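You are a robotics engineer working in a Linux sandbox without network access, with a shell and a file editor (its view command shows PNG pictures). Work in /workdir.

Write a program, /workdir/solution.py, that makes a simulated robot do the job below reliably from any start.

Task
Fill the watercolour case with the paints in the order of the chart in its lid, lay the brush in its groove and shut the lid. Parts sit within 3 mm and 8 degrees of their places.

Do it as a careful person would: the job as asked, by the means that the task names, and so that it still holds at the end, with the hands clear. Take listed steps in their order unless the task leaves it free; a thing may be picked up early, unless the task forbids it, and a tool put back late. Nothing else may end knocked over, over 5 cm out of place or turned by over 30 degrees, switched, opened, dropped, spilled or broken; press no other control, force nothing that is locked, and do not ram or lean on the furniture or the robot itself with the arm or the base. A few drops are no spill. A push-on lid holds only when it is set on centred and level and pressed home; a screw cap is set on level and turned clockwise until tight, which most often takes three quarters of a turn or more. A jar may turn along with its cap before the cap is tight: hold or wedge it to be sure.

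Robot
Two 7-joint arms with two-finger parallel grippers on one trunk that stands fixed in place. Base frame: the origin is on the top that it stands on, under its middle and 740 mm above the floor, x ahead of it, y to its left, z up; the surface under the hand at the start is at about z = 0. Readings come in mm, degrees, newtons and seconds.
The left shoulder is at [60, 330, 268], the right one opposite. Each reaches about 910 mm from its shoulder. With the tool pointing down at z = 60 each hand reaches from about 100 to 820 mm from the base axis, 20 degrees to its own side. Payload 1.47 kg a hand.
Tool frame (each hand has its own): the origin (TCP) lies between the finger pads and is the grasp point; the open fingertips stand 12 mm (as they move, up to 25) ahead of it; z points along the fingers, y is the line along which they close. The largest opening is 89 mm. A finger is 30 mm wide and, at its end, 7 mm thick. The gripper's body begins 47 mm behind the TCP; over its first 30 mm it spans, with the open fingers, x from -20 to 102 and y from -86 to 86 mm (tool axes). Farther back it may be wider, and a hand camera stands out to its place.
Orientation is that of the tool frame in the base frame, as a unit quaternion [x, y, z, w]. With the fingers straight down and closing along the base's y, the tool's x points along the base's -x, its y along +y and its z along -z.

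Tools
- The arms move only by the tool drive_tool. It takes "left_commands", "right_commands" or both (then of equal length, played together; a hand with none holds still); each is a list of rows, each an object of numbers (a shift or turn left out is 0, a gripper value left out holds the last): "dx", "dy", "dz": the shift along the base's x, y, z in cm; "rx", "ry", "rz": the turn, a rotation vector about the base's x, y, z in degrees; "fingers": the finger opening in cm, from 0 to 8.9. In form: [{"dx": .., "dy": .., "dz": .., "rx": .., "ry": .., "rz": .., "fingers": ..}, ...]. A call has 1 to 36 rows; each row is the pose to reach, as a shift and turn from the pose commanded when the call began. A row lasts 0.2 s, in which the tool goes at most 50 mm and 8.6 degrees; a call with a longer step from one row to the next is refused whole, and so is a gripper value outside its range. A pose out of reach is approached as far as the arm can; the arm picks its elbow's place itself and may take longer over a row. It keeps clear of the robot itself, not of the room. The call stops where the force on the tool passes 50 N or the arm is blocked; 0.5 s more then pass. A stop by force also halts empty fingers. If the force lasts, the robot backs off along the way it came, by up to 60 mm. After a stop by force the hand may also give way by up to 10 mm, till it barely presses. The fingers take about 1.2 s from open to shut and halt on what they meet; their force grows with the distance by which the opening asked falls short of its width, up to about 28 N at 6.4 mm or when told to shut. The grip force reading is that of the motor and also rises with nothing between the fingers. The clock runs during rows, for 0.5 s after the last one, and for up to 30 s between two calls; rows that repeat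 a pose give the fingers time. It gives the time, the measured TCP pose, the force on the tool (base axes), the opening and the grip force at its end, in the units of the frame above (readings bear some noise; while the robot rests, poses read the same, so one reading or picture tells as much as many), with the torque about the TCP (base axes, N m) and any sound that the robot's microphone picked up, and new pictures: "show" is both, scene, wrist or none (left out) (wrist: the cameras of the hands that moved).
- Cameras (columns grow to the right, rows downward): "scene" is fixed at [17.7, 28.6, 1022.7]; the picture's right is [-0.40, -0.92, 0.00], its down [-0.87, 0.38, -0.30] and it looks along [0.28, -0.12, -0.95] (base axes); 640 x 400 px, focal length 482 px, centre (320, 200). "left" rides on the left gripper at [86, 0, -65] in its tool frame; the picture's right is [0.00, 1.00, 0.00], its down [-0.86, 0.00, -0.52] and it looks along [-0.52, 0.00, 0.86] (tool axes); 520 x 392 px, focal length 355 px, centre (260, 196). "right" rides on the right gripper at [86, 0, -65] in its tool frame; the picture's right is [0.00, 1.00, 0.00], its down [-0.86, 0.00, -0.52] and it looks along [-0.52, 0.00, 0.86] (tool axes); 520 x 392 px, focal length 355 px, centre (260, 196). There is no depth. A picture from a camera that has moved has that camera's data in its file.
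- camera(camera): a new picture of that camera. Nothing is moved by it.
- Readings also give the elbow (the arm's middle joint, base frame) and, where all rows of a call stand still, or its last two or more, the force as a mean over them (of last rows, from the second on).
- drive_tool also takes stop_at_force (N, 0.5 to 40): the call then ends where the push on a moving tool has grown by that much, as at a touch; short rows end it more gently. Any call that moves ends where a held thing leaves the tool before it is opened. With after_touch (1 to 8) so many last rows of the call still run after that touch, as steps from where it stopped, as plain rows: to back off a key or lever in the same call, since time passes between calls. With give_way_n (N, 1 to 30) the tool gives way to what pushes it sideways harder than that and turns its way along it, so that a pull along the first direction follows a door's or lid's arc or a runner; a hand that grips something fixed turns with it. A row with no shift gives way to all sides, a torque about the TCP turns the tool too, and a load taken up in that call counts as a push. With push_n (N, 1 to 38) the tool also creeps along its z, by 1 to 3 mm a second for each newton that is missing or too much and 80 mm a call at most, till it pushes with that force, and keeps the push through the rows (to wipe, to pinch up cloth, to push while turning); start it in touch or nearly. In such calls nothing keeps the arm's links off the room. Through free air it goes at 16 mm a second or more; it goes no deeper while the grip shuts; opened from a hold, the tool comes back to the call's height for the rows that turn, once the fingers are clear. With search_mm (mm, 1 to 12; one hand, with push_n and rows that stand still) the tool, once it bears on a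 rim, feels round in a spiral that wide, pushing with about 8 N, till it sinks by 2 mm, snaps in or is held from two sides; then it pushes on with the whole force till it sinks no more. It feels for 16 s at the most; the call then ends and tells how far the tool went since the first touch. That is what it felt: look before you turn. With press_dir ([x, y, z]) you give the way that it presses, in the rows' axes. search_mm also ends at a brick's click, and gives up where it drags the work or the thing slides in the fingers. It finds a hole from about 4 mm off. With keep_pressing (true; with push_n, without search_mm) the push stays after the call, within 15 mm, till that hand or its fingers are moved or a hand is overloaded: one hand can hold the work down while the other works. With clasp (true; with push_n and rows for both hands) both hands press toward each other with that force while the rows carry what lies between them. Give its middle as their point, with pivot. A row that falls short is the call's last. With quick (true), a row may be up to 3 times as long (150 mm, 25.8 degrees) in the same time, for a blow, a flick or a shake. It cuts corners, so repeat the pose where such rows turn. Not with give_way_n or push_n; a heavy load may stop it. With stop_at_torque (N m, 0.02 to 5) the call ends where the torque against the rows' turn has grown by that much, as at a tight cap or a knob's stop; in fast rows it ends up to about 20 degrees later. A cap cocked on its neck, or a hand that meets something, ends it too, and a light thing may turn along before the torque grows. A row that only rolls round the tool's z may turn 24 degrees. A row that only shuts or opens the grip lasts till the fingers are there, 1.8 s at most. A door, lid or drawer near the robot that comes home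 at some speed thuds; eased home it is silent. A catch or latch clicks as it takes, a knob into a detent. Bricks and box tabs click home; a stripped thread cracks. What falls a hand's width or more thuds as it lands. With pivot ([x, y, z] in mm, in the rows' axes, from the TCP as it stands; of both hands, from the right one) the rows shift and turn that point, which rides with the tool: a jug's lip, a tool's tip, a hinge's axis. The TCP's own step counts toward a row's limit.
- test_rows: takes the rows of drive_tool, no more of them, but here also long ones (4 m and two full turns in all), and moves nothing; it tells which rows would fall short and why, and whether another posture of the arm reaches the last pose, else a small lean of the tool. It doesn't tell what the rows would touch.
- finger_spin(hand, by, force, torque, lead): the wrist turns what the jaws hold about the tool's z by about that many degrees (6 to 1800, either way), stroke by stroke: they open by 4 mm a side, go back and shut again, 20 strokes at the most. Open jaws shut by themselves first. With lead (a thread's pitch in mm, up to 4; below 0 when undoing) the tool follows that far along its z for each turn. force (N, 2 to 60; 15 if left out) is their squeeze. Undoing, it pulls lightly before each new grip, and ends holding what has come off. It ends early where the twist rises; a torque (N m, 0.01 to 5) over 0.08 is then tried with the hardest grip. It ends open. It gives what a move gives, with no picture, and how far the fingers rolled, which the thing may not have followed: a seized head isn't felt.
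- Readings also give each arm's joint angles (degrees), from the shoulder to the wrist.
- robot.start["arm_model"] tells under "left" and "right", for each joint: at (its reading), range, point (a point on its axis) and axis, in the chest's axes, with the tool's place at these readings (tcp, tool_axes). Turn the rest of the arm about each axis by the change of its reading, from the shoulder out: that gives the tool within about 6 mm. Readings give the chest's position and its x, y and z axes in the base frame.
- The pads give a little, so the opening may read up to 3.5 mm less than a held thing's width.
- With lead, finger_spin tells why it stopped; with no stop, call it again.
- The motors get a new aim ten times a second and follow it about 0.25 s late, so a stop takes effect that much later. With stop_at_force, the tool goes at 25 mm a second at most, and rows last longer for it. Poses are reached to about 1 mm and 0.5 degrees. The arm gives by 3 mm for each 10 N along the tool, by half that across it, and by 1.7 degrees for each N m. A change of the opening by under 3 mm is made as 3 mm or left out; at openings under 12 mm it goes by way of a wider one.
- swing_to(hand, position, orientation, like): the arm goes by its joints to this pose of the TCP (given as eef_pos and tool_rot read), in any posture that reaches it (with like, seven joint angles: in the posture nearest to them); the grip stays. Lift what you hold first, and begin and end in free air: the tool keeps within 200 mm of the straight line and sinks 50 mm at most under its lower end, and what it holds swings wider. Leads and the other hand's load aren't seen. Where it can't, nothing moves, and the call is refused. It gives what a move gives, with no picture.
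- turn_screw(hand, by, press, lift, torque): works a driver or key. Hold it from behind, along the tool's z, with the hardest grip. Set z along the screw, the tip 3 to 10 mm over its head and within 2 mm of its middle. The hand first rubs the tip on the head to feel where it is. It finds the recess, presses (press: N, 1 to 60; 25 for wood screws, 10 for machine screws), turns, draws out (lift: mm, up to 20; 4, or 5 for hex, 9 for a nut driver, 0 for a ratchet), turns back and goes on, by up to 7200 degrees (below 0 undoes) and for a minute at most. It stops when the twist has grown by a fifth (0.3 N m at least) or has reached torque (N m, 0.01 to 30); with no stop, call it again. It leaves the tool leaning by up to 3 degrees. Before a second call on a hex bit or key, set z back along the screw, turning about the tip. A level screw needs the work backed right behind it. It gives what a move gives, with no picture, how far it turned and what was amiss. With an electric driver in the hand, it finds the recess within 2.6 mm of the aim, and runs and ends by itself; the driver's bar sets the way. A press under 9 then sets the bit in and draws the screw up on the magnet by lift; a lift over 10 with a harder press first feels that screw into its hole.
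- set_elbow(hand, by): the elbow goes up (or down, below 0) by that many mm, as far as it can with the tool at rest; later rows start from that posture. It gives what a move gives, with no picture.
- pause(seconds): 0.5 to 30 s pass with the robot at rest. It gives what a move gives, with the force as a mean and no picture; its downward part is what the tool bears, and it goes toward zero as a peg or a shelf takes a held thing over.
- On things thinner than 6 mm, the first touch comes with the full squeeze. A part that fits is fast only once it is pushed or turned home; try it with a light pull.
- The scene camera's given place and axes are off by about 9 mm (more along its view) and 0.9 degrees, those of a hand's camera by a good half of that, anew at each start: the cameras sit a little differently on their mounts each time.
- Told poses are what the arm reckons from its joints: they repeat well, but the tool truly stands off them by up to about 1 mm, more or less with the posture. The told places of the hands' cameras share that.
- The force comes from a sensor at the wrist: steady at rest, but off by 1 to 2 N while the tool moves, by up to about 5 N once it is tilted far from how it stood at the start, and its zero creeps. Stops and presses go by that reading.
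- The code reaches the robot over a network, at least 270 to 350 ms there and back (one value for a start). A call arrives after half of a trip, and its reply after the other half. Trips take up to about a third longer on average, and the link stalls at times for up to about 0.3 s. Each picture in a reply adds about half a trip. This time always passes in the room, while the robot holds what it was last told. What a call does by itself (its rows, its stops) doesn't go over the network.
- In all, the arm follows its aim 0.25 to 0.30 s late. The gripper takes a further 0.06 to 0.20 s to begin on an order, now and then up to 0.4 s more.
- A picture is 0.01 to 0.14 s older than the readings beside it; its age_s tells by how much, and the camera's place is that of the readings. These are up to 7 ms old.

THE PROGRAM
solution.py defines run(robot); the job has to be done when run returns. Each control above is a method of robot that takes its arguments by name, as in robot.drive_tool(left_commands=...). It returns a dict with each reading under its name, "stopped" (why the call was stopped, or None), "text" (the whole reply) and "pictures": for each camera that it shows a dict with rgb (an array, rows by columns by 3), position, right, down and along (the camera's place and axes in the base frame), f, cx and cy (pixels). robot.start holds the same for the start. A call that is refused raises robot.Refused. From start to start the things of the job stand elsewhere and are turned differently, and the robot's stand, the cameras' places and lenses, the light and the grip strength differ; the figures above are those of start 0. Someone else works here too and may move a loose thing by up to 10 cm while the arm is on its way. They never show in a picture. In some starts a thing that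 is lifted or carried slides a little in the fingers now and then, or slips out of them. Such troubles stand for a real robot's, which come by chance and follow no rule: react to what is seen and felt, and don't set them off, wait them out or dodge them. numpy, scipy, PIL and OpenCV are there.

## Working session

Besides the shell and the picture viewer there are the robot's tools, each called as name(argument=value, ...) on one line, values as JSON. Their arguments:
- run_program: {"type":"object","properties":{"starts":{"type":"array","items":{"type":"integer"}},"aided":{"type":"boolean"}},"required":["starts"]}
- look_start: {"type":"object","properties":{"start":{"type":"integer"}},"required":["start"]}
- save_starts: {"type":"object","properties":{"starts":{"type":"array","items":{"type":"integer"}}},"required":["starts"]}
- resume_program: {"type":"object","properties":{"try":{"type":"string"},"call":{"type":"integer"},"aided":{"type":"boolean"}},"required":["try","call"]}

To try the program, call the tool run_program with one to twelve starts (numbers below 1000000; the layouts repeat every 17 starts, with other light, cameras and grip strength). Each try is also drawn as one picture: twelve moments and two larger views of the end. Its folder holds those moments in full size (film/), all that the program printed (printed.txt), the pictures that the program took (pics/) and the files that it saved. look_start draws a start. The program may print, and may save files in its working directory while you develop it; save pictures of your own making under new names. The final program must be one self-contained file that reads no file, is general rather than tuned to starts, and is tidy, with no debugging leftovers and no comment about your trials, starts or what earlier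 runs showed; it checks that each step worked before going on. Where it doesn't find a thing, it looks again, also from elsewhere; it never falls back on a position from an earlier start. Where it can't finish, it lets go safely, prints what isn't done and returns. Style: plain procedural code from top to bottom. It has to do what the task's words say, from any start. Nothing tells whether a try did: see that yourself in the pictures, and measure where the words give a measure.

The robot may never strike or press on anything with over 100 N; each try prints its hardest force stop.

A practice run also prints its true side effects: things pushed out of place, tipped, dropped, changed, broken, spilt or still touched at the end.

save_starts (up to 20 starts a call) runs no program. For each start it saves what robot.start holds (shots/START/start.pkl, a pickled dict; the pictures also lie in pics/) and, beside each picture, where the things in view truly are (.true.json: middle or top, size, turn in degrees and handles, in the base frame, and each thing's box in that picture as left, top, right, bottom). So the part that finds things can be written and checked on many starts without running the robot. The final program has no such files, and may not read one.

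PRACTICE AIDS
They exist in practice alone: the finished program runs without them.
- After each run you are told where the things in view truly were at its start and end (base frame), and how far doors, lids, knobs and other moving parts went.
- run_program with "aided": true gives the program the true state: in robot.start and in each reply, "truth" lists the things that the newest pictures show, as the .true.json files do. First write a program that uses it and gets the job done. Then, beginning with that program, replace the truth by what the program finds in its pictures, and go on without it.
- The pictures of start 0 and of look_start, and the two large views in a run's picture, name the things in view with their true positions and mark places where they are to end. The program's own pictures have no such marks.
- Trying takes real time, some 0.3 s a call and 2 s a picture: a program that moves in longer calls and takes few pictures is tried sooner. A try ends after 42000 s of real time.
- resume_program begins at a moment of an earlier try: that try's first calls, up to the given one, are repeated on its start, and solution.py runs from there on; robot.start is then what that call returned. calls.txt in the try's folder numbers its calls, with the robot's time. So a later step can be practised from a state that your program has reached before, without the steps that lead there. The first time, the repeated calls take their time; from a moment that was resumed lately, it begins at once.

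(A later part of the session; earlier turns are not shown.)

```bash
cd /workdir && wc -l vision.py job.py devtail.py && cat vision.py
```

```text
  596 vision.py
  826 job.py
   47 devtail.py
 1469 total
"""Fill the watercolour case in the order of its chart, lay the brush in its groove and shut the lid.

Lengths are in mm and angles in degrees. A pose is (origin, rotation matrix) in the base frame.
Case frame: origin in the middle of the tray's face, x along the row of wells, y toward the hinge.
Paint frame: origin in its middle, x across, y along, z out of the cake.
Brush frame: origin in its middle, x toward the tip.
"""
import cv2
import numpy as np
from scipy.ndimage import gaussian_filter1d, map_coordinates
from scipy.optimize import least_squares, linear_sum_assignment
from scipy.spatial.transform import Rotation

X, Y, Z = np.eye(3)
HANDS = ("left", "right")
OTHER, SIDE = dict(zip(HANDS, HANDS[::-1])), dict(zip(HANDS, (1, -1)))
POINT_DOWN = np.diag([1.0, -1.0, -1.0])  # from a thing's frame to the tool that holds it from above

MOUNT = np.array([86.0, 0.0, -65.0]), np.array([[0, -0.8555, -0.5178], [1, 0, 0], [0, -0.5178, 0.8555]])

BOARD_TOP = 9.0
TRAY_TOP = 25.0
TRAY = np.array([210.4, 98.3])
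WELL = np.array([21.4, 33.4])
WELL_DEPTH = 5.7
WELLS = np.array([[26.0 * (k - 3), 11.0, 0.0] for k in range(7)])
GROOVE = np.array([154.5, 13.6])
GROOVE_AT = np.array([0.0, -31.0, 0.0])
HINGE = np.array([0.0, 51.0, 0.0])
LID_LENGTH, LID_THICKNESS, LID_TOP, LID_OPEN = 100.0, 24.0, 17.0, 112.0
PAINT = np.array([20.0, 32.0, 15.0])
CAKE = np.array([17.6, 29.6])
LABEL = np.array([27.95, 9.0])
RIM_Z, CAKE_Z = 6.4, 7.2
BRUSH_LENGTH, BRUSH_RADIUS = 150.0, 5.9
FERRULE_X, HAIR_X, HAIR_RADIUS = 30.0, 54.3, 3.8
TEAL, GOLD, BRISTLE = np.array([0.1, 0.45, 0.45]), np.array([0.8, 0.6, 0.2]), np.array([0.35, 0.18, 0.08])

PAINT_GRIP, BRUSH_GRIP = 24.0, 21.5  # how far the TCP stands above the middle of what it holds
BRUSH_HOLD_X = {"tip": -14.0, "butt": 0.0}  # where it is held, by the end that the camera is over
PAINT_SEATS = [(well + Z * (PAINT[2] / 2 - WELL_DEPTH), np.eye(3)) for well in WELLS]
BRUSH_SEAT = GROOVE_AT + Z * 0.4, np.eye(3)
SURE, MATCH = 2.0, 3.0  # the colour_gap below which a paint surely is a swatch's, and below which it can be
MOST_FOLD = 179.0  # the elbow's stop; by swinging the elbow aside the arm reaches a little nearer still

STATE = {}


# ---------------------------------------------------------------- geometry

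def turn(vector):
    return Rotation.from_rotvec(vector, degrees=True).as_matrix()


def turn_of(matrix):
    return Rotation.from_matrix(matrix).as_rotvec(degrees=True)


def unit(v):
    return v / np.maximum(np.linalg.norm(v, axis=-1, keepdims=True), 1e-9)


def heading(axis):
    return np.degrees(np.arctan2(axis[1], axis[0]))


def to_base(pose, points):
    return np.asarray(points, float) @ pose[1].T + pose[0]


def to_local(pose, points):
    return (np.asarray(points, float) - pose[0]) @ pose[1]


def nudge(pose, step, axes=np.eye(3)):
    """The pose shifted by step[:3] and turned about its origin by step[3:], both in the given axes."""
    return pose[0] + axes @ step[:3], turn(axes @ step[3:6]) @ pose[1]


def compose(a, b):
    return to_base(a, b[0]), a[1] @ b[1]


def relative(a, b):
    """Pose b in the frame of pose a."""
    return to_local(a, b[0]), a[1].T @ b[1]


def moved(pose, shift):
    """The pose shifted along its own axes."""
    return to_base(pose, shift), pose[1]


def raised(pose, by):
    return pose[0] + Z * by, pose[1]


def at_height(pose, z):
    return raised(pose, z - pose[0][2])


def gap_between(a, b):
    return np.linalg.norm(a[0] - b[0]), np.linalg.norm(turn_of(a[1] @ b[1].T))


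def apart(a, b):
    """The level distance between two poses."""
    return np.linalg.norm((a[0] - b[0])[:2])


def tip_reach(opening):
    """How far the fingertips stand ahead of the TCP."""
    return np.interp(opening, [0, 20, 32, 44, 60, 75, 89], [25, 25.3, 24.9, 23.8, 21.2, 17.2, 12])


# ---------------------------------------------------------------- pictures

def tool_pose(reply, hand):
    return np.array(reply[hand + "_eef_pos"], float), Rotation.from_quat(reply[hand + "_tool_rot"]).as_matrix()


def lens_axes(picture):
    return Rotation.from_matrix(np.array([picture[k] for k in ("right", "down", "along")]).T).as_matrix()


def view_of(reply, camera):
    picture = reply["pictures"][camera]
    view = {"camera": camera, "rgb": np.asarray(picture["rgb"], np.float32)[..., :3], "f": picture["f"],
            "centre": np.array([picture["cx"], picture["cy"]]) - 0.5}
    view["grey"] = view["rgb"].mean(2)
    if camera in HANDS:
        axes = lens_axes(picture) @ MOUNT[1].T
        view["tool"] = np.array(reply[camera + "_eef_pos"], float), axes
        view["opening"] = reply[camera + "_width"]
    else:
        view["eye"] = np.array(picture["position"], float), lens_axes(picture)
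    return view


def eye_of(view, mount=None):
    if "eye" in view:
        return view["eye"]
    mount = mount or STATE[view["camera"]]["mount"]
    return to_base(view["tool"], mount[0]), view["tool"][1] @ mount[1]


def project(view, points, mount=None):
    q = to_local(eye_of(view, mount), points)
    return view["f"] * q[..., :2] / np.maximum(q[..., 2:], 1e-3) + view["centre"]


def on_level(view, pixels, z):
    """The points at height z that the pixels show."""
    origin, axes = eye_of(view)
    flat = (np.asarray(pixels, float) - view["centre"]) / view["f"]
    rays = flat @ axes[:, :2].T + axes[:, 2]
    return origin + rays * (z - origin[2]) / np.minimum(rays[..., 2:], -1e-3)


def sample(image, pixels):
    if image.ndim == 3:
        return np.stack([sample(image[..., c], pixels) for c in range(3)], -1)
    return map_coordinates(image, [pixels[..., 1], pixels[..., 0]], order=1, mode="nearest")


def behind_box(view, points, pose, low, high):
    """Which points a box hides from the camera."""
    start = to_local(pose, eye_of(view)[0])
    way = to_local(pose, points) - start
    way = np.where(np.abs(way) < 1e-9, 1e-9, way)
    a, b = (np.asarray(low) - start) / way, (np.asarray(high) - start) / way
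    enter, leave = np.minimum(a, b).max(-1), np.maximum(a, b).min(-1)
    return (enter < leave) & (enter < 1) & (leave > 0)


def in_sight(view, points, boxes=(), margin=2.0):
    """Which points lie in the picture, hidden neither by the fingers nor by the boxes."""
    pixels = project(view, points)
    seen = (pixels > 3).all(-1) & (pixels < np.array(view["rgb"].shape[1::-1]) - 4).all(-1)
    boxes = list(boxes)
    if "tool" in view:
        inner, tip = view["opening"] / 2 - margin, tip_reach(view["opening"]) + margin
        for side in (1, -1):
            for thick, end in ((9, tip), (16, tip - 9), (45, tip - 45)):
                near, far = sorted((side * inner, side * (inner + thick + 2 * margin)))
                boxes.append((view["tool"], (-16 - margin, near, -60), (16 + margin, far, end)))
    for box in boxes:
        seen &= ~behind_box(view, points, *box)
    return seen


# ---------------------------------------------------------------- fitting outlines to edges

def outline(centre, a, b, size, spacing=2.5, corner=1.5):
    """Points on a rectangle spanned by a and b, with their tangents and outward normals."""
    rows = []
    for across, along, width, length in ((a, b, size[0], size[1]), (b, a, size[1], size[0])):
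        steps = np.linspace(corner - length / 2, length / 2 - corner, max(3, int(length / spacing)))
        rows += [(centre + s * across * width / 2 + t * along, along, s * across) for s in (1, -1) for t in steps]
    return np.array(rows)


def find_edges(view, image, pose, marks, reach):
    """Along each mark's normal, the place within reach (pixels) where the image rises most."""
    points = to_base(pose, marks[:, 0])
    pixels = project(view, points)
    tangent = unit(project(view, points + 0.1 * marks[:, 1] @ pose[1].T) - pixels)
    normal = tangent[:, ::-1] * [1, -1]
    outward = project(view, points + 0.1 * marks[:, 2] @ pose[1].T) - pixels
    normal *= np.sign((normal * outward).sum(1))[:, None]
    steps = np.arange(-reach - 2, reach + 2.01, 0.5)
    line = pixels[:, None] + steps[:, None] * normal[:, None]
    profile = np.mean([sample(image, line + t * tangent[:, None]) for t in (-2, -1, 0, 1, 2)], axis=0)
    slope = 2 * gaussian_filter1d(profile, 1.4, axis=1, order=1, mode="nearest")
    k = (slope * np.exp(-0.3 * (steps / reach) ** 2))[:, 4:-4].argmax(1) + 4
    before, peak, after = (slope[np.arange(len(k)), k + d] for d in (-1, 0, 1))
    offset = steps[k] + np.clip(0.25 * (before - after) / np.minimum(before - 2 * peak + after, -1e-6), -0.5, 0.5)
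    found = (peak > 0.8 + 0.025 * sample(view["grey"], pixels)) & (peak >= 0.95 * np.maximum(before, after))
    return {"view": view, "points": marks[found, 0], "pixels": (pixels + offset[:, None] * normal)[found],
            "normals": normal[found], "sought": len(marks)}


def misfit(edges, pose, mount=None):
    return ((project(edges["view"], to_base(pose, edges["points"]), mount) - edges["pixels"]) * edges["normals"]).sum(1)


def robust_solve(residuals, spread, softness, start=None):
    """Minimise the residuals, heeding outliers little; spread is how far each unknown may be expected from zero."""
    spread = np.asarray(spread, float)
    x = np.zeros(len(spread)) if start is None else start.copy()
    for _ in range(6):
        r = residuals(x)
        jacobian = np.stack([(residuals(x + 1e-3 * e) - r) / 1e-3 for e in np.eye(len(x))], 1)
        weighted = jacobian.T / (1 + (r / softness) ** 2) / (2 * softness) ** 2
        step = np.linalg.solve(weighted @ jacobian + np.diag(spread ** -2.0), -weighted @ r - x / spread ** 2)
        x += step
        if np.abs(step).max() < 0.01:
            break
    return x


def fit_pose(views, edges_of, guess, spread, reaches, axes=np.eye(3), halo=0.3):
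    """Fit a thing's pose to its edges in the views; also gives the share and the number of marks that fit.

    spread is how far off the guess may be, along and about the axes; halo is how far (pixels) blur may swell it.
    """
    pose, solved = guess, np.zeros(7)
    for reach in reaches:
        found = [e for view in views for e in edges_of(view, pose, reach)]
        if sum(len(e["points"]) for e in found) < 8:
            return guess, 0.0, 0

        def residuals(x):
            return np.concatenate([misfit(e, nudge(guess, x, axes)) + x[6] for e in found])

        solved = robust_solve(residuals, np.r_[spread, halo], max(0.3, reach / 5), solved)
        pose = nudge(guess, solved, axes)
    good = int((np.abs(residuals(solved)) < 0.9).sum())
    return pose, good / sum(e["sought"] for e in found), good


def plan_of(view, z, cell):
    """A grid over the table at height z, the picture laid out on it, and which cells the camera sees."""
    plan = np.stack(np.broadcast_arrays(np.arange(20, 640, cell)[None], np.arange(-700, 700, cell)[:, None], z), -1)
    image = cv2.remap(view["rgb"], project(view, plan).astype(np.float32), None, cv2.INTER_LINEAR)
    return plan, image, cv2.erode(in_sight(view, plan).astype(np.uint8), np.ones((5, 5)))


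def cover(points, centre, size, cell):
    """How much of the cell at each point a rectangle covers."""
    return np.clip((np.asarray(size) / 2 - np.abs(points - np.asarray(centre)[:2])).min(-1) / cell + 0.5, 0, 1)


def best_match(plan, feature, pattern_of, radius, headings):
    """The score and pose of the best match of a turned pattern in a plan."""
    cell = plan[0, 1, 0] - plan[0, 0, 0]
    half = int(radius / cell)
    span = np.arange(-half, half + 1) * cell
    patch = np.stack(np.broadcast_arrays(span[None], span[:, None], 0.0), -1)
    feature = np.pad(feature.astype(np.float32), half)
    best = -1.0, None
    for angle in headings:
        pattern, mask = (a.astype(np.float32) for a in pattern_of((patch @ turn(Z * angle))[..., :2], cell))
        energy = np.maximum(cv2.matchTemplate(feature ** 2, mask, cv2.TM_CCORR), 0) + 0.02 * mask.sum()
        score = cv2.matchTemplate(feature, pattern, cv2.TM_CCORR) / np.sqrt(energy * (pattern ** 2).sum())
        _, top, _, (col, row) = cv2.minMaxLoc(score)
        if top > best[0]:
            best = top, (plan[row, col].copy(), turn(Z * angle))
    return best


def bare_spot(view, near):
    """A place near a point with nothing on or round it."""
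    smooth = cv2.medianBlur(view["rgb"].astype(np.uint8), 5)
    plan, image, seen = plan_of(dict(view, rgb=smooth), BOARD_TOP, 2.0)
    bare = seen * (np.abs(contrast(image.max(2))) < 0.4) * ~behind_box(view, plan, *lid_box(STATE["case"], 20))
    room = 2 * cv2.distanceTransform(bare.astype(np.uint8), cv2.DIST_L2, 3)
    distance = np.linalg.norm((plan - near)[..., :2], axis=2)
    score = np.where(distance < 170, np.minimum(room, 48) - 0.05 * distance, -99)
    return plan[np.unravel_index(score.argmax(), score.shape)]


# ---------------------------------------------------------------- the case

HOLLOW_MARKS = np.concatenate([outline(w, X, Y, WELL) for w in WELLS] + [outline(GROOVE_AT, X, Y, GROOVE, 4)])
BORDER_MARKS = outline(np.zeros(3), X, Y, TRAY, 5, 3) * [[1], [1], [-1]]


def case_edges(view, pose, reach):
    """The edges of the wells, the groove and the tray; not where the tray's side shows, as it is white too."""
    inward = ((to_local(pose, eye_of(view)[0]) - BORDER_MARKS[:, 0]) * BORDER_MARKS[:, 2]).sum(1)
    marks = np.concatenate([HOLLOW_MARKS, BORDER_MARKS[inward > -5]])
    boxes = [(pose, WELLS[k] - [11.5, 17.5, 1], WELLS[k] + [11.5, 17.5, 11]) for k in STATE.get("filled", ())]
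    if STATE.get("brush_laid"):
        boxes.append((pose, GROOVE_AT - [78, 7.5, 1], GROOVE_AT + [78, 7.5, 8]))
    if view.get("opening", 99) < 20:
        boxes.append((view["tool"], (-80, -8, 10), (95, 8, 32)))
    elif view.get("opening", 99) < 36:
        boxes.append((view["tool"], (-14, -17, 10), (14, 17, 36)))
    seen = in_sight(view, to_base(pose, marks[:, 0]), boxes)
    return [find_edges(view, view["grey"], pose, marks[seen], reach)]


def contrast(image):
    logs = np.log(image.astype(np.float32) + 8)
    return np.tanh(4 * (cv2.GaussianBlur(logs, (0, 0), 0.7) - cv2.GaussianBlur(logs, (0, 0), 3)))


def tray_pattern(points, cell):
    hollows = sum(cover(points, w, WELL, cell) for w in WELLS) + cover(points, GROOVE_AT, GROOVE, cell)
    mask = cover(points, (0, 0), TRAY + 10, cell)
    return contrast(40 + 160 * cover(points, (0, 0), TRAY, cell) - 90 * hollows) * mask, mask


def spot_case(view):
    """The score and rough pose of what looks most like the open case."""
    plan, image, seen = plan_of(view, TRAY_TOP, 2.0)
    return best_match(plan, contrast(image.min(2)) * seen, tray_pattern, 124, np.arange(-180, 1, 3))


def calibrate(hand, views, pose):
    """Find the camera's true mount, and the case, from views of the case with the hand turned differently."""
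    STATE[hand]["mount"], solved = MOUNT, np.zeros(13)
    starts = [moved(pose, (x, y, 0)) for x in (0, -11, 11, -22, 22) for y in (0, -12, 12)]
    seen_at = [max((fit_pose([view], case_edges, start, [9, 9, 9, 1, 1, 3], (10, 6, 3, 2)) for start in starts),
                   key=lambda fit: fit[1])[0] for view in views]
    for reach, softness in ((2, 5.0), (3, 0.7), (2, 0.5)):
        found = [e for view, place in zip(views, seen_at) for e in case_edges(view, place, reach)]

        def residuals(x):
            return np.concatenate([misfit(e, nudge(pose, x[6:]), nudge(MOUNT, x)) + x[12] for e in found])

        solved = robust_solve(residuals, [5, 5, 5, 1, 1, 1, 20, 20, 1e-3, 1e-3, 1e-3, 5, 0.3], softness, solved)
        STATE[hand]["mount"], seen_at = nudge(MOUNT, solved), [nudge(pose, solved[6:])] * len(views)
    return seen_at[0]


def note_white(view, case):
    """Take the camera's colour cast from the tray."""
    points = to_base(case, [(x, y, 0) for x in range(-98, 99, 7) for y in (-44, -15, 38)])
    colours = sample(view["rgb"], project(view, points[in_sight(view, points)]))
    usable = colours[colours.max(1) <= max(240, np.percentile(colours.max(1), 20))]
    STATE[view["camera"]]["white"] = np.median(usable / usable.mean(1, keepdims=True), 0).astype(np.float32)


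def balanced(view):
    return view["rgb"] / STATE[view["camera"]]["white"]


def over_tray(case, point):
    return (np.abs(to_local(case, point)[:2]) < TRAY / 2 + 5).all()


def lid_pose(case, angle):
    """The lid's frame: origin on the hinge, -y toward its free edge, z out of its top."""
    return to_base(case, HINGE), case[1] @ turn(-X * angle)


def lid_box(case, margin=0.0):
    return (lid_pose(case, LID_OPEN), np.array([-106, -LID_LENGTH - 1, 0]) - margin,
            np.array([106, 0, LID_THICKNESS]) + margin)


def read_swatch(view, case, k):
    """The colour of the swatch above well k, relative to the paper beside it; None if it is not wholly in sight."""
    points = [[(WELLS[k, 0] + x, -up, 15.5) for x in np.arange(-17, 17.1, 0.5)] for up in range(56, 73, 2)]
    points = to_base(lid_pose(case, LID_OPEN), points)
    if not in_sight(view, points).all():
        return None
    rows = sample(balanced(view), project(view, points))
    paper = np.stack([rows[:, :18].min(2).max(1), rows[:, -18:].min(2).max(1)])
    white = np.where(paper.min(0) > 0.75 * paper.max(0), paper.mean(0), paper.max(0))
    return np.median((rows[:, 24:-24] / white[:, None, None]).reshape(-1, 3), 0)


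# ---------------------------------------------------------------- the paints

# A paint's coloured faces: middle, the axes that span them, normal, size.
FACES = [(Z * CAKE_Z, X, Y, Z, CAKE)] + [(s * PAINT[0] / 2, Y, Z, s, LABEL) for s in (X, -X)]
# How a paint can rest: upright, on a side, on an end, upside down.
RESTS = [np.eye(3), turn(Y * 90), turn(X * 90), turn(Y * 180)]


def tint_of(colour):
    """Weights that give zero on white, grey and black and most on this colour."""
    return unit(colour - colour.mean()).astype(np.float32)


def faces_shown(view, pose):
    eye = to_local(pose, eye_of(view)[0])
    return [face for face in FACES if unit(eye - face[0]) @ face[3] > 0.3]


def paint_edges(colour, where="loose"):
    """An edge finder for a paint: the outlines of cake and labels; "held", the sharp ones; "seated", the cake's."""
    def edges_of(view, pose, reach):
        eye, parts = to_local(pose, eye_of(view)[0]), [np.zeros((0, 3, 3))]
        for middle, a, b, normal, size in faces_shown(view, pose):
            marks = outline(middle, a, b, size, 1.3, 1.5)
            if size is CAKE:
                near = ((eye - marks[:, 0]) * marks[:, 2]).sum(1) > 0
                marks[near, 0, 2] = RIM_Z
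                parts.append(marks[near] if where == "held" else marks)
            elif where != "seated":
                parts.append(marks)
        marks = np.concatenate(parts)
        seen = in_sight(view, to_base(pose, marks[:, 0]), margin=0.0)
        return [find_edges(view, balanced(view) @ (1 / 3 - 2 * tint_of(colour)), pose, marks[seen], reach)]
    return edges_of


def face_colours(view, pose, face):
    """The colours seen well inside a face, and along the white border round it."""
    middle, a, b, normal, size = face
    steps = np.linspace(-0.36, 0.36, 7)
    inside = np.array([middle + s * size[0] * a + t * size[1] * b for s in steps for t in steps])
    border = outline(middle - normal * (0.6 if size is CAKE else 0), a, b, size + 1.8, 3, 2)[:, 0]
    image = balanced(view)
    return [sample(image, project(view, to_base(pose, points))) for points in (inside, border)]


def likenesses(view, pose, colour):
    """How much more of the colour lies on each face in sight than on its border."""
    gaps = []
    for face in faces_shown(view, pose):
        inside, border = (c @ tint_of(colour) / (c.mean(1) + 10) for c in face_colours(view, pose, face))
        gaps.append(np.percentile(inside, 25) - np.mean(border))
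    return gaps or [0.0]


def likeness(view, pose, colour):
    """The faces' likenesses as one figure, in which the worst face counts most."""
    gaps = likenesses(view, pose, colour)
    return (np.mean(gaps) + np.min(gaps)) / 2


def colour_of(view, pose):
    """A paint's colour relative to the white of its pan, taken where it shines least."""
    eye = to_local(pose, eye_of(view)[0])
    face = max(FACES, key=lambda f: unit(eye - f[0]) @ f[3] * f[4].prod())
    inside, border = face_colours(view, pose, face)
    purity = np.ptp(inside, axis=1) / (inside.max(1) + 5)
    return np.median(inside[purity >= np.median(purity)], 0) / (np.percentile(border.max(1), 70) + 1)


def colour_gap(seen, swatch):
    """How unlike a swatch a paint looks, allowing for some shade and shine."""
    gain, shine = np.meshgrid(np.linspace(-0.7, 0.7, 29), np.linspace(0, 0.5, 21))
    model = ((np.exp(gain)[..., None] * swatch) ** 2.2 + shine[..., None] ** 2.2) ** (1 / 2.2)
    error = ((model - seen) ** 2).sum(-1) / (0.04 + 0.05 * seen.max()) ** 2
    return float(np.sqrt((error + (gain / 0.25) ** 2 + (shine / 0.25) ** 2).min()))


def colour_patches(view):
    """The compact coloured patches in a picture: middle, second moments and colour of each."""
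    image = cv2.GaussianBlur(balanced(view), (0, 0), 0.6)
    purity = np.ptp(image, axis=2) / (image.max(2) + 12)
    patches = []
    for level in (0.65, 0.55, 0.46, 0.38, 0.31, 0.25, 0.19, 0.13):
        mask = cv2.morphologyEx((purity > level).astype(np.uint8), cv2.MORPH_OPEN, np.ones((2, 2)), anchor=(0, 0))
        count, labels, stats, _ = cv2.connectedComponentsWithStats(mask, connectivity=4)
        for k in np.flatnonzero((stats[:, 4] > 50) & (stats[:, 4] < 12000)):
            left, top, width, height, area = stats[k]
            pixels = np.argwhere(labels[top:top + height, left:left + width] == k)[:, ::-1] + [left, top]
            middle, moments = pixels.mean(0), np.cov(pixels.T) + np.eye(2) / 12
            known = any(np.linalg.norm(middle - p[0]) < 1.5 and area < 1.2 * p[3] for p in patches)
            if k and not known and area > 0.88 * 12 * np.sqrt(np.linalg.det(moments)):
                patches.append((middle, moments, np.median(image[pixels[:, 1], pixels[:, 0]], 0), area))
    return patches


def poses_for_patch(view, patch, floor, rests):
    """The poses of a paint resting at that height in which one of its faces has the patch's shape."""
    poses, angles = [], np.arange(0, 360, 5.0)
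    for rest in rests:
        height = floor + np.abs(rest[2]) @ PAINT / 2
        axes = turn(angles[:, None] * Z) @ rest
        for middle, a, b, normal, size in FACES:
            point = on_level(view, patch[0], height + (rest @ middle)[2])
            slope = (project(view, point + np.eye(3)) - patch[0]).T
            sides = slope @ axes @ np.stack([a * size[0], b * size[1]], 1)
            ratios = np.linalg.eigvals(np.linalg.inv(patch[1]) @ sides @ sides.transpose(0, 2, 1) / 12).real
            error = np.linalg.norm(np.log(np.maximum(ratios, 1e-6)), axis=1)
            error[axes @ normal @ unit(eye_of(view)[0] - point) < 0.3] = 9
            best = (error < 0.55) & (error <= np.roll(error, 1)) & (error < np.roll(error, -1))
            for k in np.flatnonzero(best):
                if rest is not RESTS[0] or size is LABEL or angles[k] < 180:
                    poses.append((point - axes[k] @ middle, axes[k]))
    return poses


def spot_paints(view, case, swatch=None):
    """The upright paints in a picture; or, given a swatch, the paints of about its hue however they lie."""
    paints = []
    for patch in colour_patches(view):
        spot = on_level(view, patch[0], TRAY_TOP)
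        if behind_box(view, spot, *lid_box(case, 2)) or not in_sight(view, spot):
            continue
        if swatch is not None and tint_of(patch[2]) @ tint_of(swatch) < 0.9:
            continue
        floor = TRAY_TOP if over_tray(case, spot) else BOARD_TOP
        poses = poses_for_patch(view, patch, floor, RESTS[:1] if swatch is None else RESTS)
        scores = np.array([likeness(view, pose, patch[2]) for pose in poses])
        for k in np.argsort(-scores)[:4]:
            if scores[k] < 0.04:
                break
            for lean, trust in ((1.5, 1.0), (15, 0.8)):
                spread = [9, 9, 5, lean, lean, 12]
                pose, share, count = fit_pose([view], paint_edges(patch[2]), poses[k], spread, (3, 2))
                score = likeness(view, pose, patch[2])
                if share > 0.7 and count > 35 and score > 0.08 and -5 < pose[0][2] < 60:
                    worth = trust * score * count * share ** 2
                    paints.append({"pose": pose, "colour": colour_of(view, pose), "worth": worth})
                if share > 0.95:
                    break
    kept = []
    for paint in sorted(paints, key=lambda p: -p["worth"]):
        if all(apart(paint["pose"], other["pose"]) > 16 for other in kept):
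            kept.append(paint)
    return kept


# ---------------------------------------------------------------- the brush

def brush_edges(view, pose, reach):
    """The brush's flanks, its butt, and the two ends of its ferrule."""
    eye, image = to_local(pose, eye_of(view)[0]), balanced(view)
    facing = unit(eye * [0, 1, 1])
    side = np.cross(facing, X)

    def flanks(xs, radii):
        return [(x * X + s * r * side, X, s * side) for x, r in zip(xs, radii) for s in (1, -1)]

    def ring(x, radius):
        arcs = [(np.cos(a) * facing + np.sin(a) * side, np.cos(a) * side - np.sin(a) * facing)
                for a in np.linspace(-0.7, 0.7, 12)]
        return [(x * X + radius * out, along, X) for out, along in arcs]

    butt = X * (BRUSH_RADIUS - BRUSH_LENGTH / 2)
    back = unit(np.cross(eye - butt, side))
    back *= -np.sign(back[0])
    end = [(butt + BRUSH_RADIUS * out, along, out) for a in np.linspace(-0.8, 0.8, 12)
           for out, along in [(np.cos(a) * back + np.sin(a) * side, np.cos(a) * side - np.sin(a) * back)]]
    handle, ferrule = np.arange(-62, FERRULE_X - 2, 3), np.arange(FERRULE_X + 2, HAIR_X - 1, 1.5)
    taper = np.interp(ferrule, [FERRULE_X, HAIR_X], [BRUSH_RADIUS, HAIR_RADIUS])
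    groups = [(flanks(handle, [BRUSH_RADIUS] * len(handle)) + end, -3 * tint_of(TEAL)),
              (flanks(ferrule, taper), -2 * tint_of(GOLD)),
              (ring(FERRULE_X, BRUSH_RADIUS), 2 * tint_of(GOLD - TEAL)),
              (ring(HAIR_X, HAIR_RADIUS), unit(BRISTLE - GOLD).astype(np.float32))]
    found = []
    for marks, weights in groups:
        marks = np.array(marks)
        seen = in_sight(view, to_base(pose, marks[:, 0]), margin=-1.0)
        found.append(find_edges(view, image @ weights, pose, marks[seen], reach))
    return found


def brush_pattern(points, cell):
    mask = cover(points, (-5, 0), (150, 22), cell)
    pattern = cover(points, (-22, 0), (104, 10), cell) - cover(points, (46, 0), (32, 9), cell)
    return pattern * mask, mask


def spot_brush(view, case):
    """The brush's pose as one picture shows it, or None."""
    plan, image, seen = plan_of(view, TRAY_TOP, 2.0)
    red, green, blue = np.moveaxis(image / STATE[view["camera"]]["white"], 2, 0)
    light = (red + green + blue) / 3 + 10
    teal = np.clip((np.minimum(green, blue) - red - 2) / light * 5, 0, 1)
    gold = np.clip((np.minimum(red, green) - blue) / light * 3 - 0.9, 0, 1)
    seen = seen * ~behind_box(view, plan, *lid_box(case, 2))
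    score, pose = best_match(plan, (teal - gold) * seen, brush_pattern, 84, np.arange(0, 360, 4))
    if score < 0.4:
        return None
    pose, share, count = fit_pose([view], brush_edges, pose, [9, 9, 3, 1e-3, 1, 5], (8, 4, 2), pose[1], halo=1.0)
    return pose if share > 0.5 and count > 40 else None
```

```bash
cd /workdir && cat job.py | head -420
```

```text
# ---------------------------------------------------------------- the arms

def wrap(angle):
    return (angle + 180) % 360 - 180


def pointing_down(point, angle, lean=0.0):
    """A tool pose with the camera toward that heading; leaning lifts the camera, so it looks more steeply down."""
    return np.array(point, float), turn(Z * angle) @ turn(-Y * lean) @ POINT_DOWN


def flipped(pose):
    return pose[0], pose[1] @ turn(Z * 180)


def bearing(hand, point):
    """The heading from the shoulder to a point."""
    return heading(point - STATE["chest"] - STATE[hand]["arm"]["point"][0])


def twist_of(hand, pose):
    """How far the wrist is turned at that pose; it cannot pass through a half turn."""
    return wrap(heading(pose[1][:, 1]) + 90 - bearing(hand, pose[0]))


def arm_at(hand, joints):
    """The tool's pose at these joint angles, and each joint's point and axis."""
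    arm, frame, links = STATE[hand]["arm"], (STATE["chest"], np.eye(3)), []
    for point, axis, angle in zip(arm["point"], arm["axis"], joints - arm["at"]):
        links.append((to_base(frame, point), frame[1] @ axis))
        spin = turn(axis * angle)
        frame = compose(frame, (point - spin @ point, spin))
    return compose(frame, (arm["tcp"], arm["tool_axes"].T)), links


def posture_for(hand, pose, fold=MOST_FOLD):
    """The joint angles that reach a pose with the elbow upright, folded no more than fold, or None."""
    arm = STATE[hand]["arm"]
    signs = arm["axis"][:, 2]
    joints = np.array([bearing(hand, pose[0]) * signs[0], 0, 0, 115, 0, 65, twist_of(hand, pose) * signs[6]])
    for _ in range(25):
        tool, links = arm_at(hand, joints)
        error = np.r_[(pose[0] - tool[0]) / 5, turn_of(pose[1] @ tool[1].T)]
        if np.abs(error).max() < 0.05:
            room = np.minimum(joints - arm["range"][:, 0], arm["range"][:, 1] - joints)
            return joints if np.delete(room, 3).min() > 20 and 35 < joints[3] < fold else None
        moves = np.array([np.r_[np.radians(np.cross(axis, tool[0] - point)) / 5, axis] for point, axis in links])
        step = np.linalg.lstsq(np.delete(moves, 2, 0).T, error, rcond=1e-3)[0]
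        joints = joints + np.insert(step / max(1, np.abs(step).max() / 25), 2, 0)
    return None


def hand_points(opening):
    """Points on the outside of the fingers, their links, the gripper's body and the camera, in the tool frame."""
    half, tip = opening / 2, tip_reach(opening)
    blocks = [((-15, 0, 15), (-half - 8, 0, half + 8), (tip + 10, tip)),
              ((-15, 15), (-half - 15, half + 15), (tip - 15, tip - 35)),
              ((-12, 12), (-55 - 0.7 * half, 55 + 0.7 * half), (tip - 62, tip - 76)),
              ((-22, 10, 40), (-52, -26, 0, 26, 52), (-47, -75)),
              ((-40, 0, 40), (-50, 0, 50), (-105, -140, -200)),
              ((55, 70, 86, 102), (-17, 0, 17), (-47, -65, -85))]
    if opening < 15:
        blocks.append((range(-90, 91, 15), (0,), (BRUSH_GRIP,)))
    return np.array([(x, y, z) for xs, ys, zs in blocks for x in xs for y in ys for z in zs], float)


def within_reach(hand, pose, fold=MOST_FOLD + 10):
    """Whether the arm gets to a pose, with the hand short of the leaflet and the walls that close in on the work."""
    x, y, z = (to_base(pose, hand_points(60)) - STATE["middle"] * [1, 1, 0]).T
    return (x + np.abs(y) < 590).all() and (x < 195 + 0.6 * z).all() and posture_for(hand, pose, fold) is not None


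def clears_lid(poses, opening, margin=6.0):
    lid, low, high = lid_box(STATE["case"], margin)
    points = to_local(lid, np.concatenate([to_base(pose, hand_points(opening)) for pose in poses]))
    return not ((points > low) & (points < high)).all(1).any()


# ---------------------------------------------------------------- moving

def steps_through(hand, start, poses, stride):
    """Poses from start through the given ones, close enough together to be rows."""
    steps = []
    for goal in poses:
        a, b = (bearing(hand, pose[0]) + twist_of(hand, pose) for pose in (start, goal))
        lean = turn(-Z * a) @ start[1]
        tilt = turn_of(turn(-Z * b) @ goal[1] @ lean.T)
        count = max(1, np.linalg.norm(goal[0] - start[0]) / stride, (abs(b - a) + np.linalg.norm(tilt)) / 7.5)
        for f in np.linspace(0, 1, int(np.ceil(count)) + 1)[1:]:
            steps.append((start[0] + f * (goal[0] - start[0]), turn(Z * (a + f * (b - a))) @ turn(f * tilt) @ lean))
        start = goal
    return steps


def row_for(start, pose, opening=None):
    shift, spin = (pose[0] - start[0]) / 10, turn_of(pose[1] @ start[1].T)
    row = dict(zip(("dx", "dy", "dz", "rx", "ry", "rz"), map(float, np.r_[shift, spin])))
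    return row if opening is None else dict(row, fingers=float(opening) / 10)


def tool_now(hand):
    return tool_pose(STATE["reply"], hand)


def opening_now(hand):
    return STATE["reply"][hand + "_width"]


def holds(hand):
    """Whether the fingers are shut on a thing as wide as the one that they took."""
    width = STATE[hand]["load"]
    return bool(width) and -4 < opening_now(hand) - width < 2 and STATE["reply"][hand + "_grip_force"] > 8


def drive(hand, steps, openings, show=False, **options):
    """Play the steps as rows. True if the hand got to the last one."""
    todo = list(zip(steps, openings))
    while todo:
        start, count = STATE[hand]["aim"], 1
        while count < min(36, len(todo)) and gap_between(start, todo[count][0])[1] < 150:
            count += 1
        part, todo = todo[:count], todo[count:]
        if show and not todo:
            options["show"] = "wrist"
        rows = [row_for(start, pose, opening) for pose, opening in part]
        STATE["reply"] = reply = STATE["robot"].drive_tool(**{hand + "_commands": rows}, **options)
        goal, now = part[-1][0], tool_now(hand)
        distance, angle = gap_between(goal, now)
        if reply["stopped"] or distance > 4 or angle > 2.5 or "push_n" in options:
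            STATE[hand]["aim"] = now
            return False
        free = np.linalg.norm(reply[hand + "_force"]) < 2
        STATE[hand]["aim"] = nudge(goal, 0.3 * free * np.r_[now[0] - goal[0], turn_of(now[1] @ goal[1].T)])
    return True


def move(hand, *poses, opening=None, stride=30.0, show=False, **options):
    steps = steps_through(hand, STATE[hand]["aim"], poses, stride)
    steps += steps[-1:] * show
    return drive(hand, steps, [opening] * len(steps), show, **options)


def feel_to(hand, pose, force, stride=4.0, opening=None):
    """Go slowly toward a pose and stop at a touch. Gives the distance that is left."""
    move(hand, pose, opening=opening, stride=stride, stop_at_force=force)
    return gap_between(tool_now(hand), pose)[0]


def lift(hand, by, show=False):
    move(hand, raised(STATE[hand]["aim"], by), show=show)


def grip_shut(hand, width):
    """Shut the fingers on a thing of that width. True if they hold it."""
    drive(hand, [STATE[hand]["aim"]], [max(width - 8, 0)])
    STATE[hand]["load"] = width
    return holds(hand)


def grip_open(hand, opening):
    drive(hand, [STATE[hand]["aim"]], [opening])
    STATE[hand]["load"] = None


def hand_view(hand):
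    """The picture that came with the last move, or else a new one."""
    reply = STATE["reply"]
    if hand not in (reply.get("pictures") or {}):
        reply = dict(reply, pictures=STATE["robot"].camera(camera=hand)["pictures"])
    return view_of(reply, hand)


def route(hand, goal, height, opening):
    """Waypoints to a pose: up, across at that height at least, and down; round or over the lid if it is in the way."""
    start, case = STATE[hand]["aim"], STATE["case"]
    height = max(height, min(start[0][2], goal[0][2]))

    def in_front(pose):
        x, y, z = to_local(case, pose[0])
        return to_base(case, (x, min(y, -5), z)), pose[1]

    for z, detour in ((height, False), (height, True), (max(height, 175), False)):
        a, b = at_height(start, max(z, start[0][2])), at_height(goal, max(z, goal[0][2]))
        way = [a, in_front(a), in_front(b), b] if detour else [a, b]
        if clears_lid(steps_through(hand, a, way[1:], 10.0), max(opening, opening_now(hand))):
            break
    way = [start] + way + [goal]
    return [b for a, b in zip(way, way[1:]) if b is goal or sum(gap_between(a, b)) > 1]


def swing_arm(hand, pose):
    """Take the arm by its joints to a pose, with the elbow upright. True if it went."""
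    joints = posture_for(hand, pose)
    if joints is None:
        return False
    try:
        STATE["reply"] = STATE["robot"].swing_to(hand=hand, position=pose[0].tolist(), like=joints.tolist(),
                                                 orientation=Rotation.from_matrix(pose[1]).as_quat().tolist())
    except STATE["robot"].Refused as refusal:
        log("swing refused", refusal)
        return False
    STATE[hand]["aim"] = pose if gap_between(pose, tool_now(hand))[0] < 2 else tool_now(hand)
    return not STATE["reply"]["stopped"]


def follow(hand, poses, opening=None, show=False):
    """Go through the poses piece by piece, righting the elbow, which drifts aside as the wrist turns."""
    steps = steps_through(hand, STATE[hand]["aim"], poses, 30.0)
    while steps:
        start, held = STATE[hand]["aim"], holds(hand)
        askew = not -8 < STATE["reply"][hand + "_joint angles"][2] < 25
        if askew and start[0][2] > 78 and clears_lid([start], opening_now(hand), 12):
            swing_arm(hand, start)
        count = 1
        while count < len(steps) and abs(twist_of(hand, steps[count]) - twist_of(hand, start)) < 40:
            count += 1
        part, steps = steps[:count], steps[count:]
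        last = show and not steps
        if not drive(hand, part + part[-1:] * last, [opening] * (count + last), last):
            if STATE["reply"]["stopped"] and holds(hand) == held:
                move(hand, start)
            return False
    return True


def travel(hand, goal, height, opening=None, show=False):
    """Go to a pose through free air, with the other hand out of the way. True if the hand got there."""
    if not within_reach(hand, goal):
        return False
    if not STATE[OTHER[hand]]["parked"]:
        park(OTHER[hand])
    STATE[hand]["parked"] = False
    return follow(hand, route(hand, goal, height, opening or 0), opening, show)


def park(hand):
    """Take a hand to its own side, out of the other's way."""
    spot = STATE["middle"] * [1, 1, 0] + [60, 320 * SIDE[hand], 185]
    follow(hand, route(hand, pointing_down(spot, bearing(hand, spot) - 60), 140, 0))
    STATE[hand]["parked"] = True


def viewpoint(hand, point, angle, distance, lean):
    """The tool pose that has a point in the picture's middle, as near to that heading as the wrist allows."""
    way = bearing(hand, point)
    axes = pointing_down(point, way + np.clip(wrap(angle - way), -140, 140), lean)[1]
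    return point - distance * (axes @ MOUNT[1])[:, 2] - axes @ MOUNT[0], axes


def look_at(hand, point, angle=180.0, distance=290.0, lean=12.0):
    """A view with that point in its middle, or None if the hand cannot get there."""
    goal = viewpoint(hand, point, angle, distance, lean)
    return hand_view(hand) if travel(hand, goal, 150, None if holds(hand) else 89, show=True) else None


def lengthwise(hand):
    """The heading along the case that the hand's wrist takes with ease."""
    angle = heading(STATE["case"][1][:, 0])
    return angle if abs(wrap(angle - bearing(hand, STATE["case"][0]))) < 145 else angle + 180


def hands_for(point):
    return HANDS if point[1] > STATE["case"][0][1] else HANDS[::-1]


def tool_for(pose, grip):
    """Where the tool must be for a thing that it holds at grip to be at pose."""
    axes = pose[1] @ grip[1].T
    return pose[0] - axes @ grip[0], axes


def grip_on(hand, pose, axis):
    """A thing's pose in the hand, once the fingers have centred it and squared that axis to them."""
    origin, axes = relative(tool_now(hand), pose)
    across = axes[:, axis] * np.sign(axes[1, axis])
    return origin * [1, 0, 1], Rotation.align_vectors([Y], [across])[0].as_matrix() @ axes


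def give_up(reason):
    raise RuntimeError(reason)


# ---------------------------------------------------------------- finding things

def search_case(hand):
    """Look for the case with the scene camera, then from above with a hand. Sets its rough pose."""
    score, pose = spot_case(view_of(STATE["robot"].camera(camera="scene"), "scene"))
    log("scene case", score, pose[0])
    spots = [pose[0]] if score > 0.4 else []
    spots += [np.array([x, y, TRAY_TOP]) for x in (300, 220) for y in (0, 150 * SIDE[hand], -150 * SIDE[hand])]
    for spot in spots:
        STATE["case"] = spot, turn(Z * -90)
        if "chart" not in STATE:
            STATE["middle"] = spot
        view = look_at(hand, spot, distance=360)
        score, pose = spot_case(view) if view else (0, None)
        log("hand case", score, pose and pose[0])
        if score > 0.55:
            STATE["case"] = fit_pose([view], case_edges, pose, [9, 9, 1e-3, 1e-3, 1e-3, 3], (5, 3))[0]
            return
    give_up("the case was not found")


def study_case(hand):
    """View the case from several sides to calibrate the hand's camera. Gives the chart's colours."""
    for least_share in (0.82, 0.72, 0.62):
        case, along = STATE["case"], lengthwise(hand)
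        facing = heading(-case[1][:, 1])
        looks = (((0, 45, 45), facing, 265, 3), ((0, -40, 0), facing, 250, 20),
                 ((0, -10, 0), along, 300, 0), ((0, -20, 0), along, 230, 0))
        views = [view for point, *way in looks for view in [look_at(hand, to_base(case, point), *way)] if view]
        score, pose = spot_case(views[0]) if len(views) > 2 else (0, None)
        if score > 0.5 and apart(pose, case) < 30:
            pose = calibrate(hand, views, pose)
            shares = [fit_pose([view], case_edges, pose, [0.5, 0.5, 0.5, 0.1, 0.1, 0.2], (2,))[1] for view in views]
            log("calibrated", hand, pose[0], heading(pose[1][:, 0]), STATE[hand]["mount"][0], shares)
            note_white(views[0], pose)
            readings = [[read_swatch(view, pose, k) for view in views] for k in range(len(WELLS))]
            log("swatches in sight", [[int(c is not None) for c in colours] for colours in readings])
            readings = [[colour for colour in colours if colour is not None] for colours in readings]
            if min(shares) > least_share and all(readings):
                STATE["case"], STATE["middle"] = pose, pose[0]
                return [colours[0] for colours in readings]
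        search_case(hand)
    give_up("the case could not be measured")


def track_case(view):
    """The case's pose in this view if it is about where it was, else None."""
    fits = [fit_pose([view], case_edges, STATE["case"], [5, 5, 1, 0.15, 0.15, 3], reaches)
            for reaches in ((4, 3, 2), (14, 8, 4, 3, 2))]
    pose, share, count = max(fits, key=lambda fit: fit[1])
    log("case fit", pose[0] - STATE["case"][0], share, count)
    if share < 0.6 or count < 20:
        return None
    STATE["case"] = np.r_[pose[0][:2], TRAY_TOP], turn(Z * heading(pose[1][:, 0]))
    return pose[0], STATE["case"][1]


def view_case(hand, facing=False):
    """Look at the case afresh, along it or facing it, wherever it stands now; gives the view."""
    for _ in range(3):
        view = look_at(hand, STATE["case"][0], 180 if facing else lengthwise(hand), distance=260)
        if view:
            score, pose = spot_case(view)
            log("view case", score, pose[0])
            if score > 0.45 and apart(pose, STATE["case"]) > 8:
                STATE["case"] = pose
            if track_case(view):
                return view
        search_case(hand)
    give_up("the case was lost")


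def look_over_tray(hand):
    """Two looks at the tray from different sides: each a view, and the case's pose as that view shows it."""
    views = [view_case(hand, facing) for facing in (True, False)]
    return [(view, fit_pose([view], case_edges, STATE["case"], [5, 5, 3, 1, 1, 3], (6, 4, 2))[0]) for view in views]


def views_round(near=None, aslant=False):
    """Views of the table all round the case, those about a point first; aslant, the things' sides show too."""
    middle = STATE["case"][0]
    spots = [middle + [x, y, 0] for x, ys in ((40, (255, -255)), (0, (0,)), (-90, (200, -200)), (130, (200, -200)),
                                              (20, (390, -390)), (-110, (0,))) for y in ys]
    steep, slanted = [(180, 12)], [(-90, -8), (90, -8), (180, -8)] * aslant
    looks = []
    if near is not None:
        spots.sort(key=lambda spot: np.linalg.norm(spot - near))
        looks = [(np.r_[near[:2], TRAY_TOP], way) for way in steep + slanted]
    looks += [(spot, way) for way in steep + slanted[:2] for spot in spots]
    for spot, (angle, lean) in looks:
        hand = hands_for(spot)[0]
        view = look_at(hand, spot, angle, lean=lean) or look_at(hand, spot, -90, lean=lean)
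        if view:
            yield view


def survey():
    """Note where the paint for each swatch lies, and the spare paints. Gives the brush's pose if that is seen."""
    paints, brush, chart = [], None, STATE["chart"]
    for count, view in enumerate(views_round(), 1):
        for paint in spot_paints(view, STATE["case"]):
            others = [p for p in paints if apart(p["pose"], paint["pose"]) > 16]
            if all(p["worth"] < paint["worth"] for p in paints if apart(p["pose"], paint["pose"]) <= 16):
                paints = others + [paint]
        brush = brush or spot_brush(view, STATE["case"])
        gaps = np.array([[colour_gap(p["colour"], swatch) for p in paints] for swatch in chart]).reshape(len(chart), -1)
        pairs = [(k, j) for k, j in zip(*linear_sum_assignment(np.minimum(gaps, MATCH))) if gaps[k, j] < MATCH]
        STATE["places"] = {k: paints[j]["pose"] for k, j in pairs}
        STATE["spares"] = [p for j, p in enumerate(paints) if j not in dict(pairs).values() and gaps[:, j].min() > SURE]
        log("survey", [(p["pose"][0].round(), p["colour"].round(2)) for p in paints], "\n", gaps.round(1), brush and brush[0])
        if count >= 2 and sum(gaps[pair] < SURE for pair in pairs) == len(chart):
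            break
    return brush


def is_another(paint, k):
    """Whether a paint is not the one for swatch k, by its colour or by the place where it lies."""
    pose, spares = paint["pose"], STATE["spares"]
    gaps = [colour_gap(paint["colour"], colour) for colour in [*STATE["chart"], *(p["colour"] for p in spares)]]
    log("seen", k, pose[0], pose[1][2], paint["colour"], np.round(gaps, 1), paint["worth"])
    known = [*STATE["places"].items(), *enumerate((p["pose"] for p in spares), len(WELLS))]
    seats = [compose(STATE["case"], PAINT_SEATS[j]) for j in STATE["filled"]]
    return (gaps[k] > min(MATCH, min(gaps) + 0.6)
            or any(apart(pose, seat) < 7 and pose[0][2] < seat[0][2] + 10 for seat in seats)
            or any(apart(pose, place) < 10 and gaps[j] < gaps[k] + 1.5 for j, place in known))


def paint_in(view, k, expected=None):
    """The pose of the paint in this view that goes with swatch k, or None."""
    found = []
    for paint in spot_paints(view, STATE["case"], STATE["chart"][k]):
        pose = paint["pose"]
        doubt = colour_gap(paint["colour"], STATE["chart"][k]) + (not is_upright(pose)) - min(paint["worth"], 30) / 15
        doubt += sum(1 if axis is None else 0.5 for miss, axis in STATE["misses"] if apart(pose, miss) < 12)
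        if doubt < MATCH and not is_another(paint, k):
            found.append((doubt - 2 * bool(expected and apart(pose, expected) < 15), pose))
```

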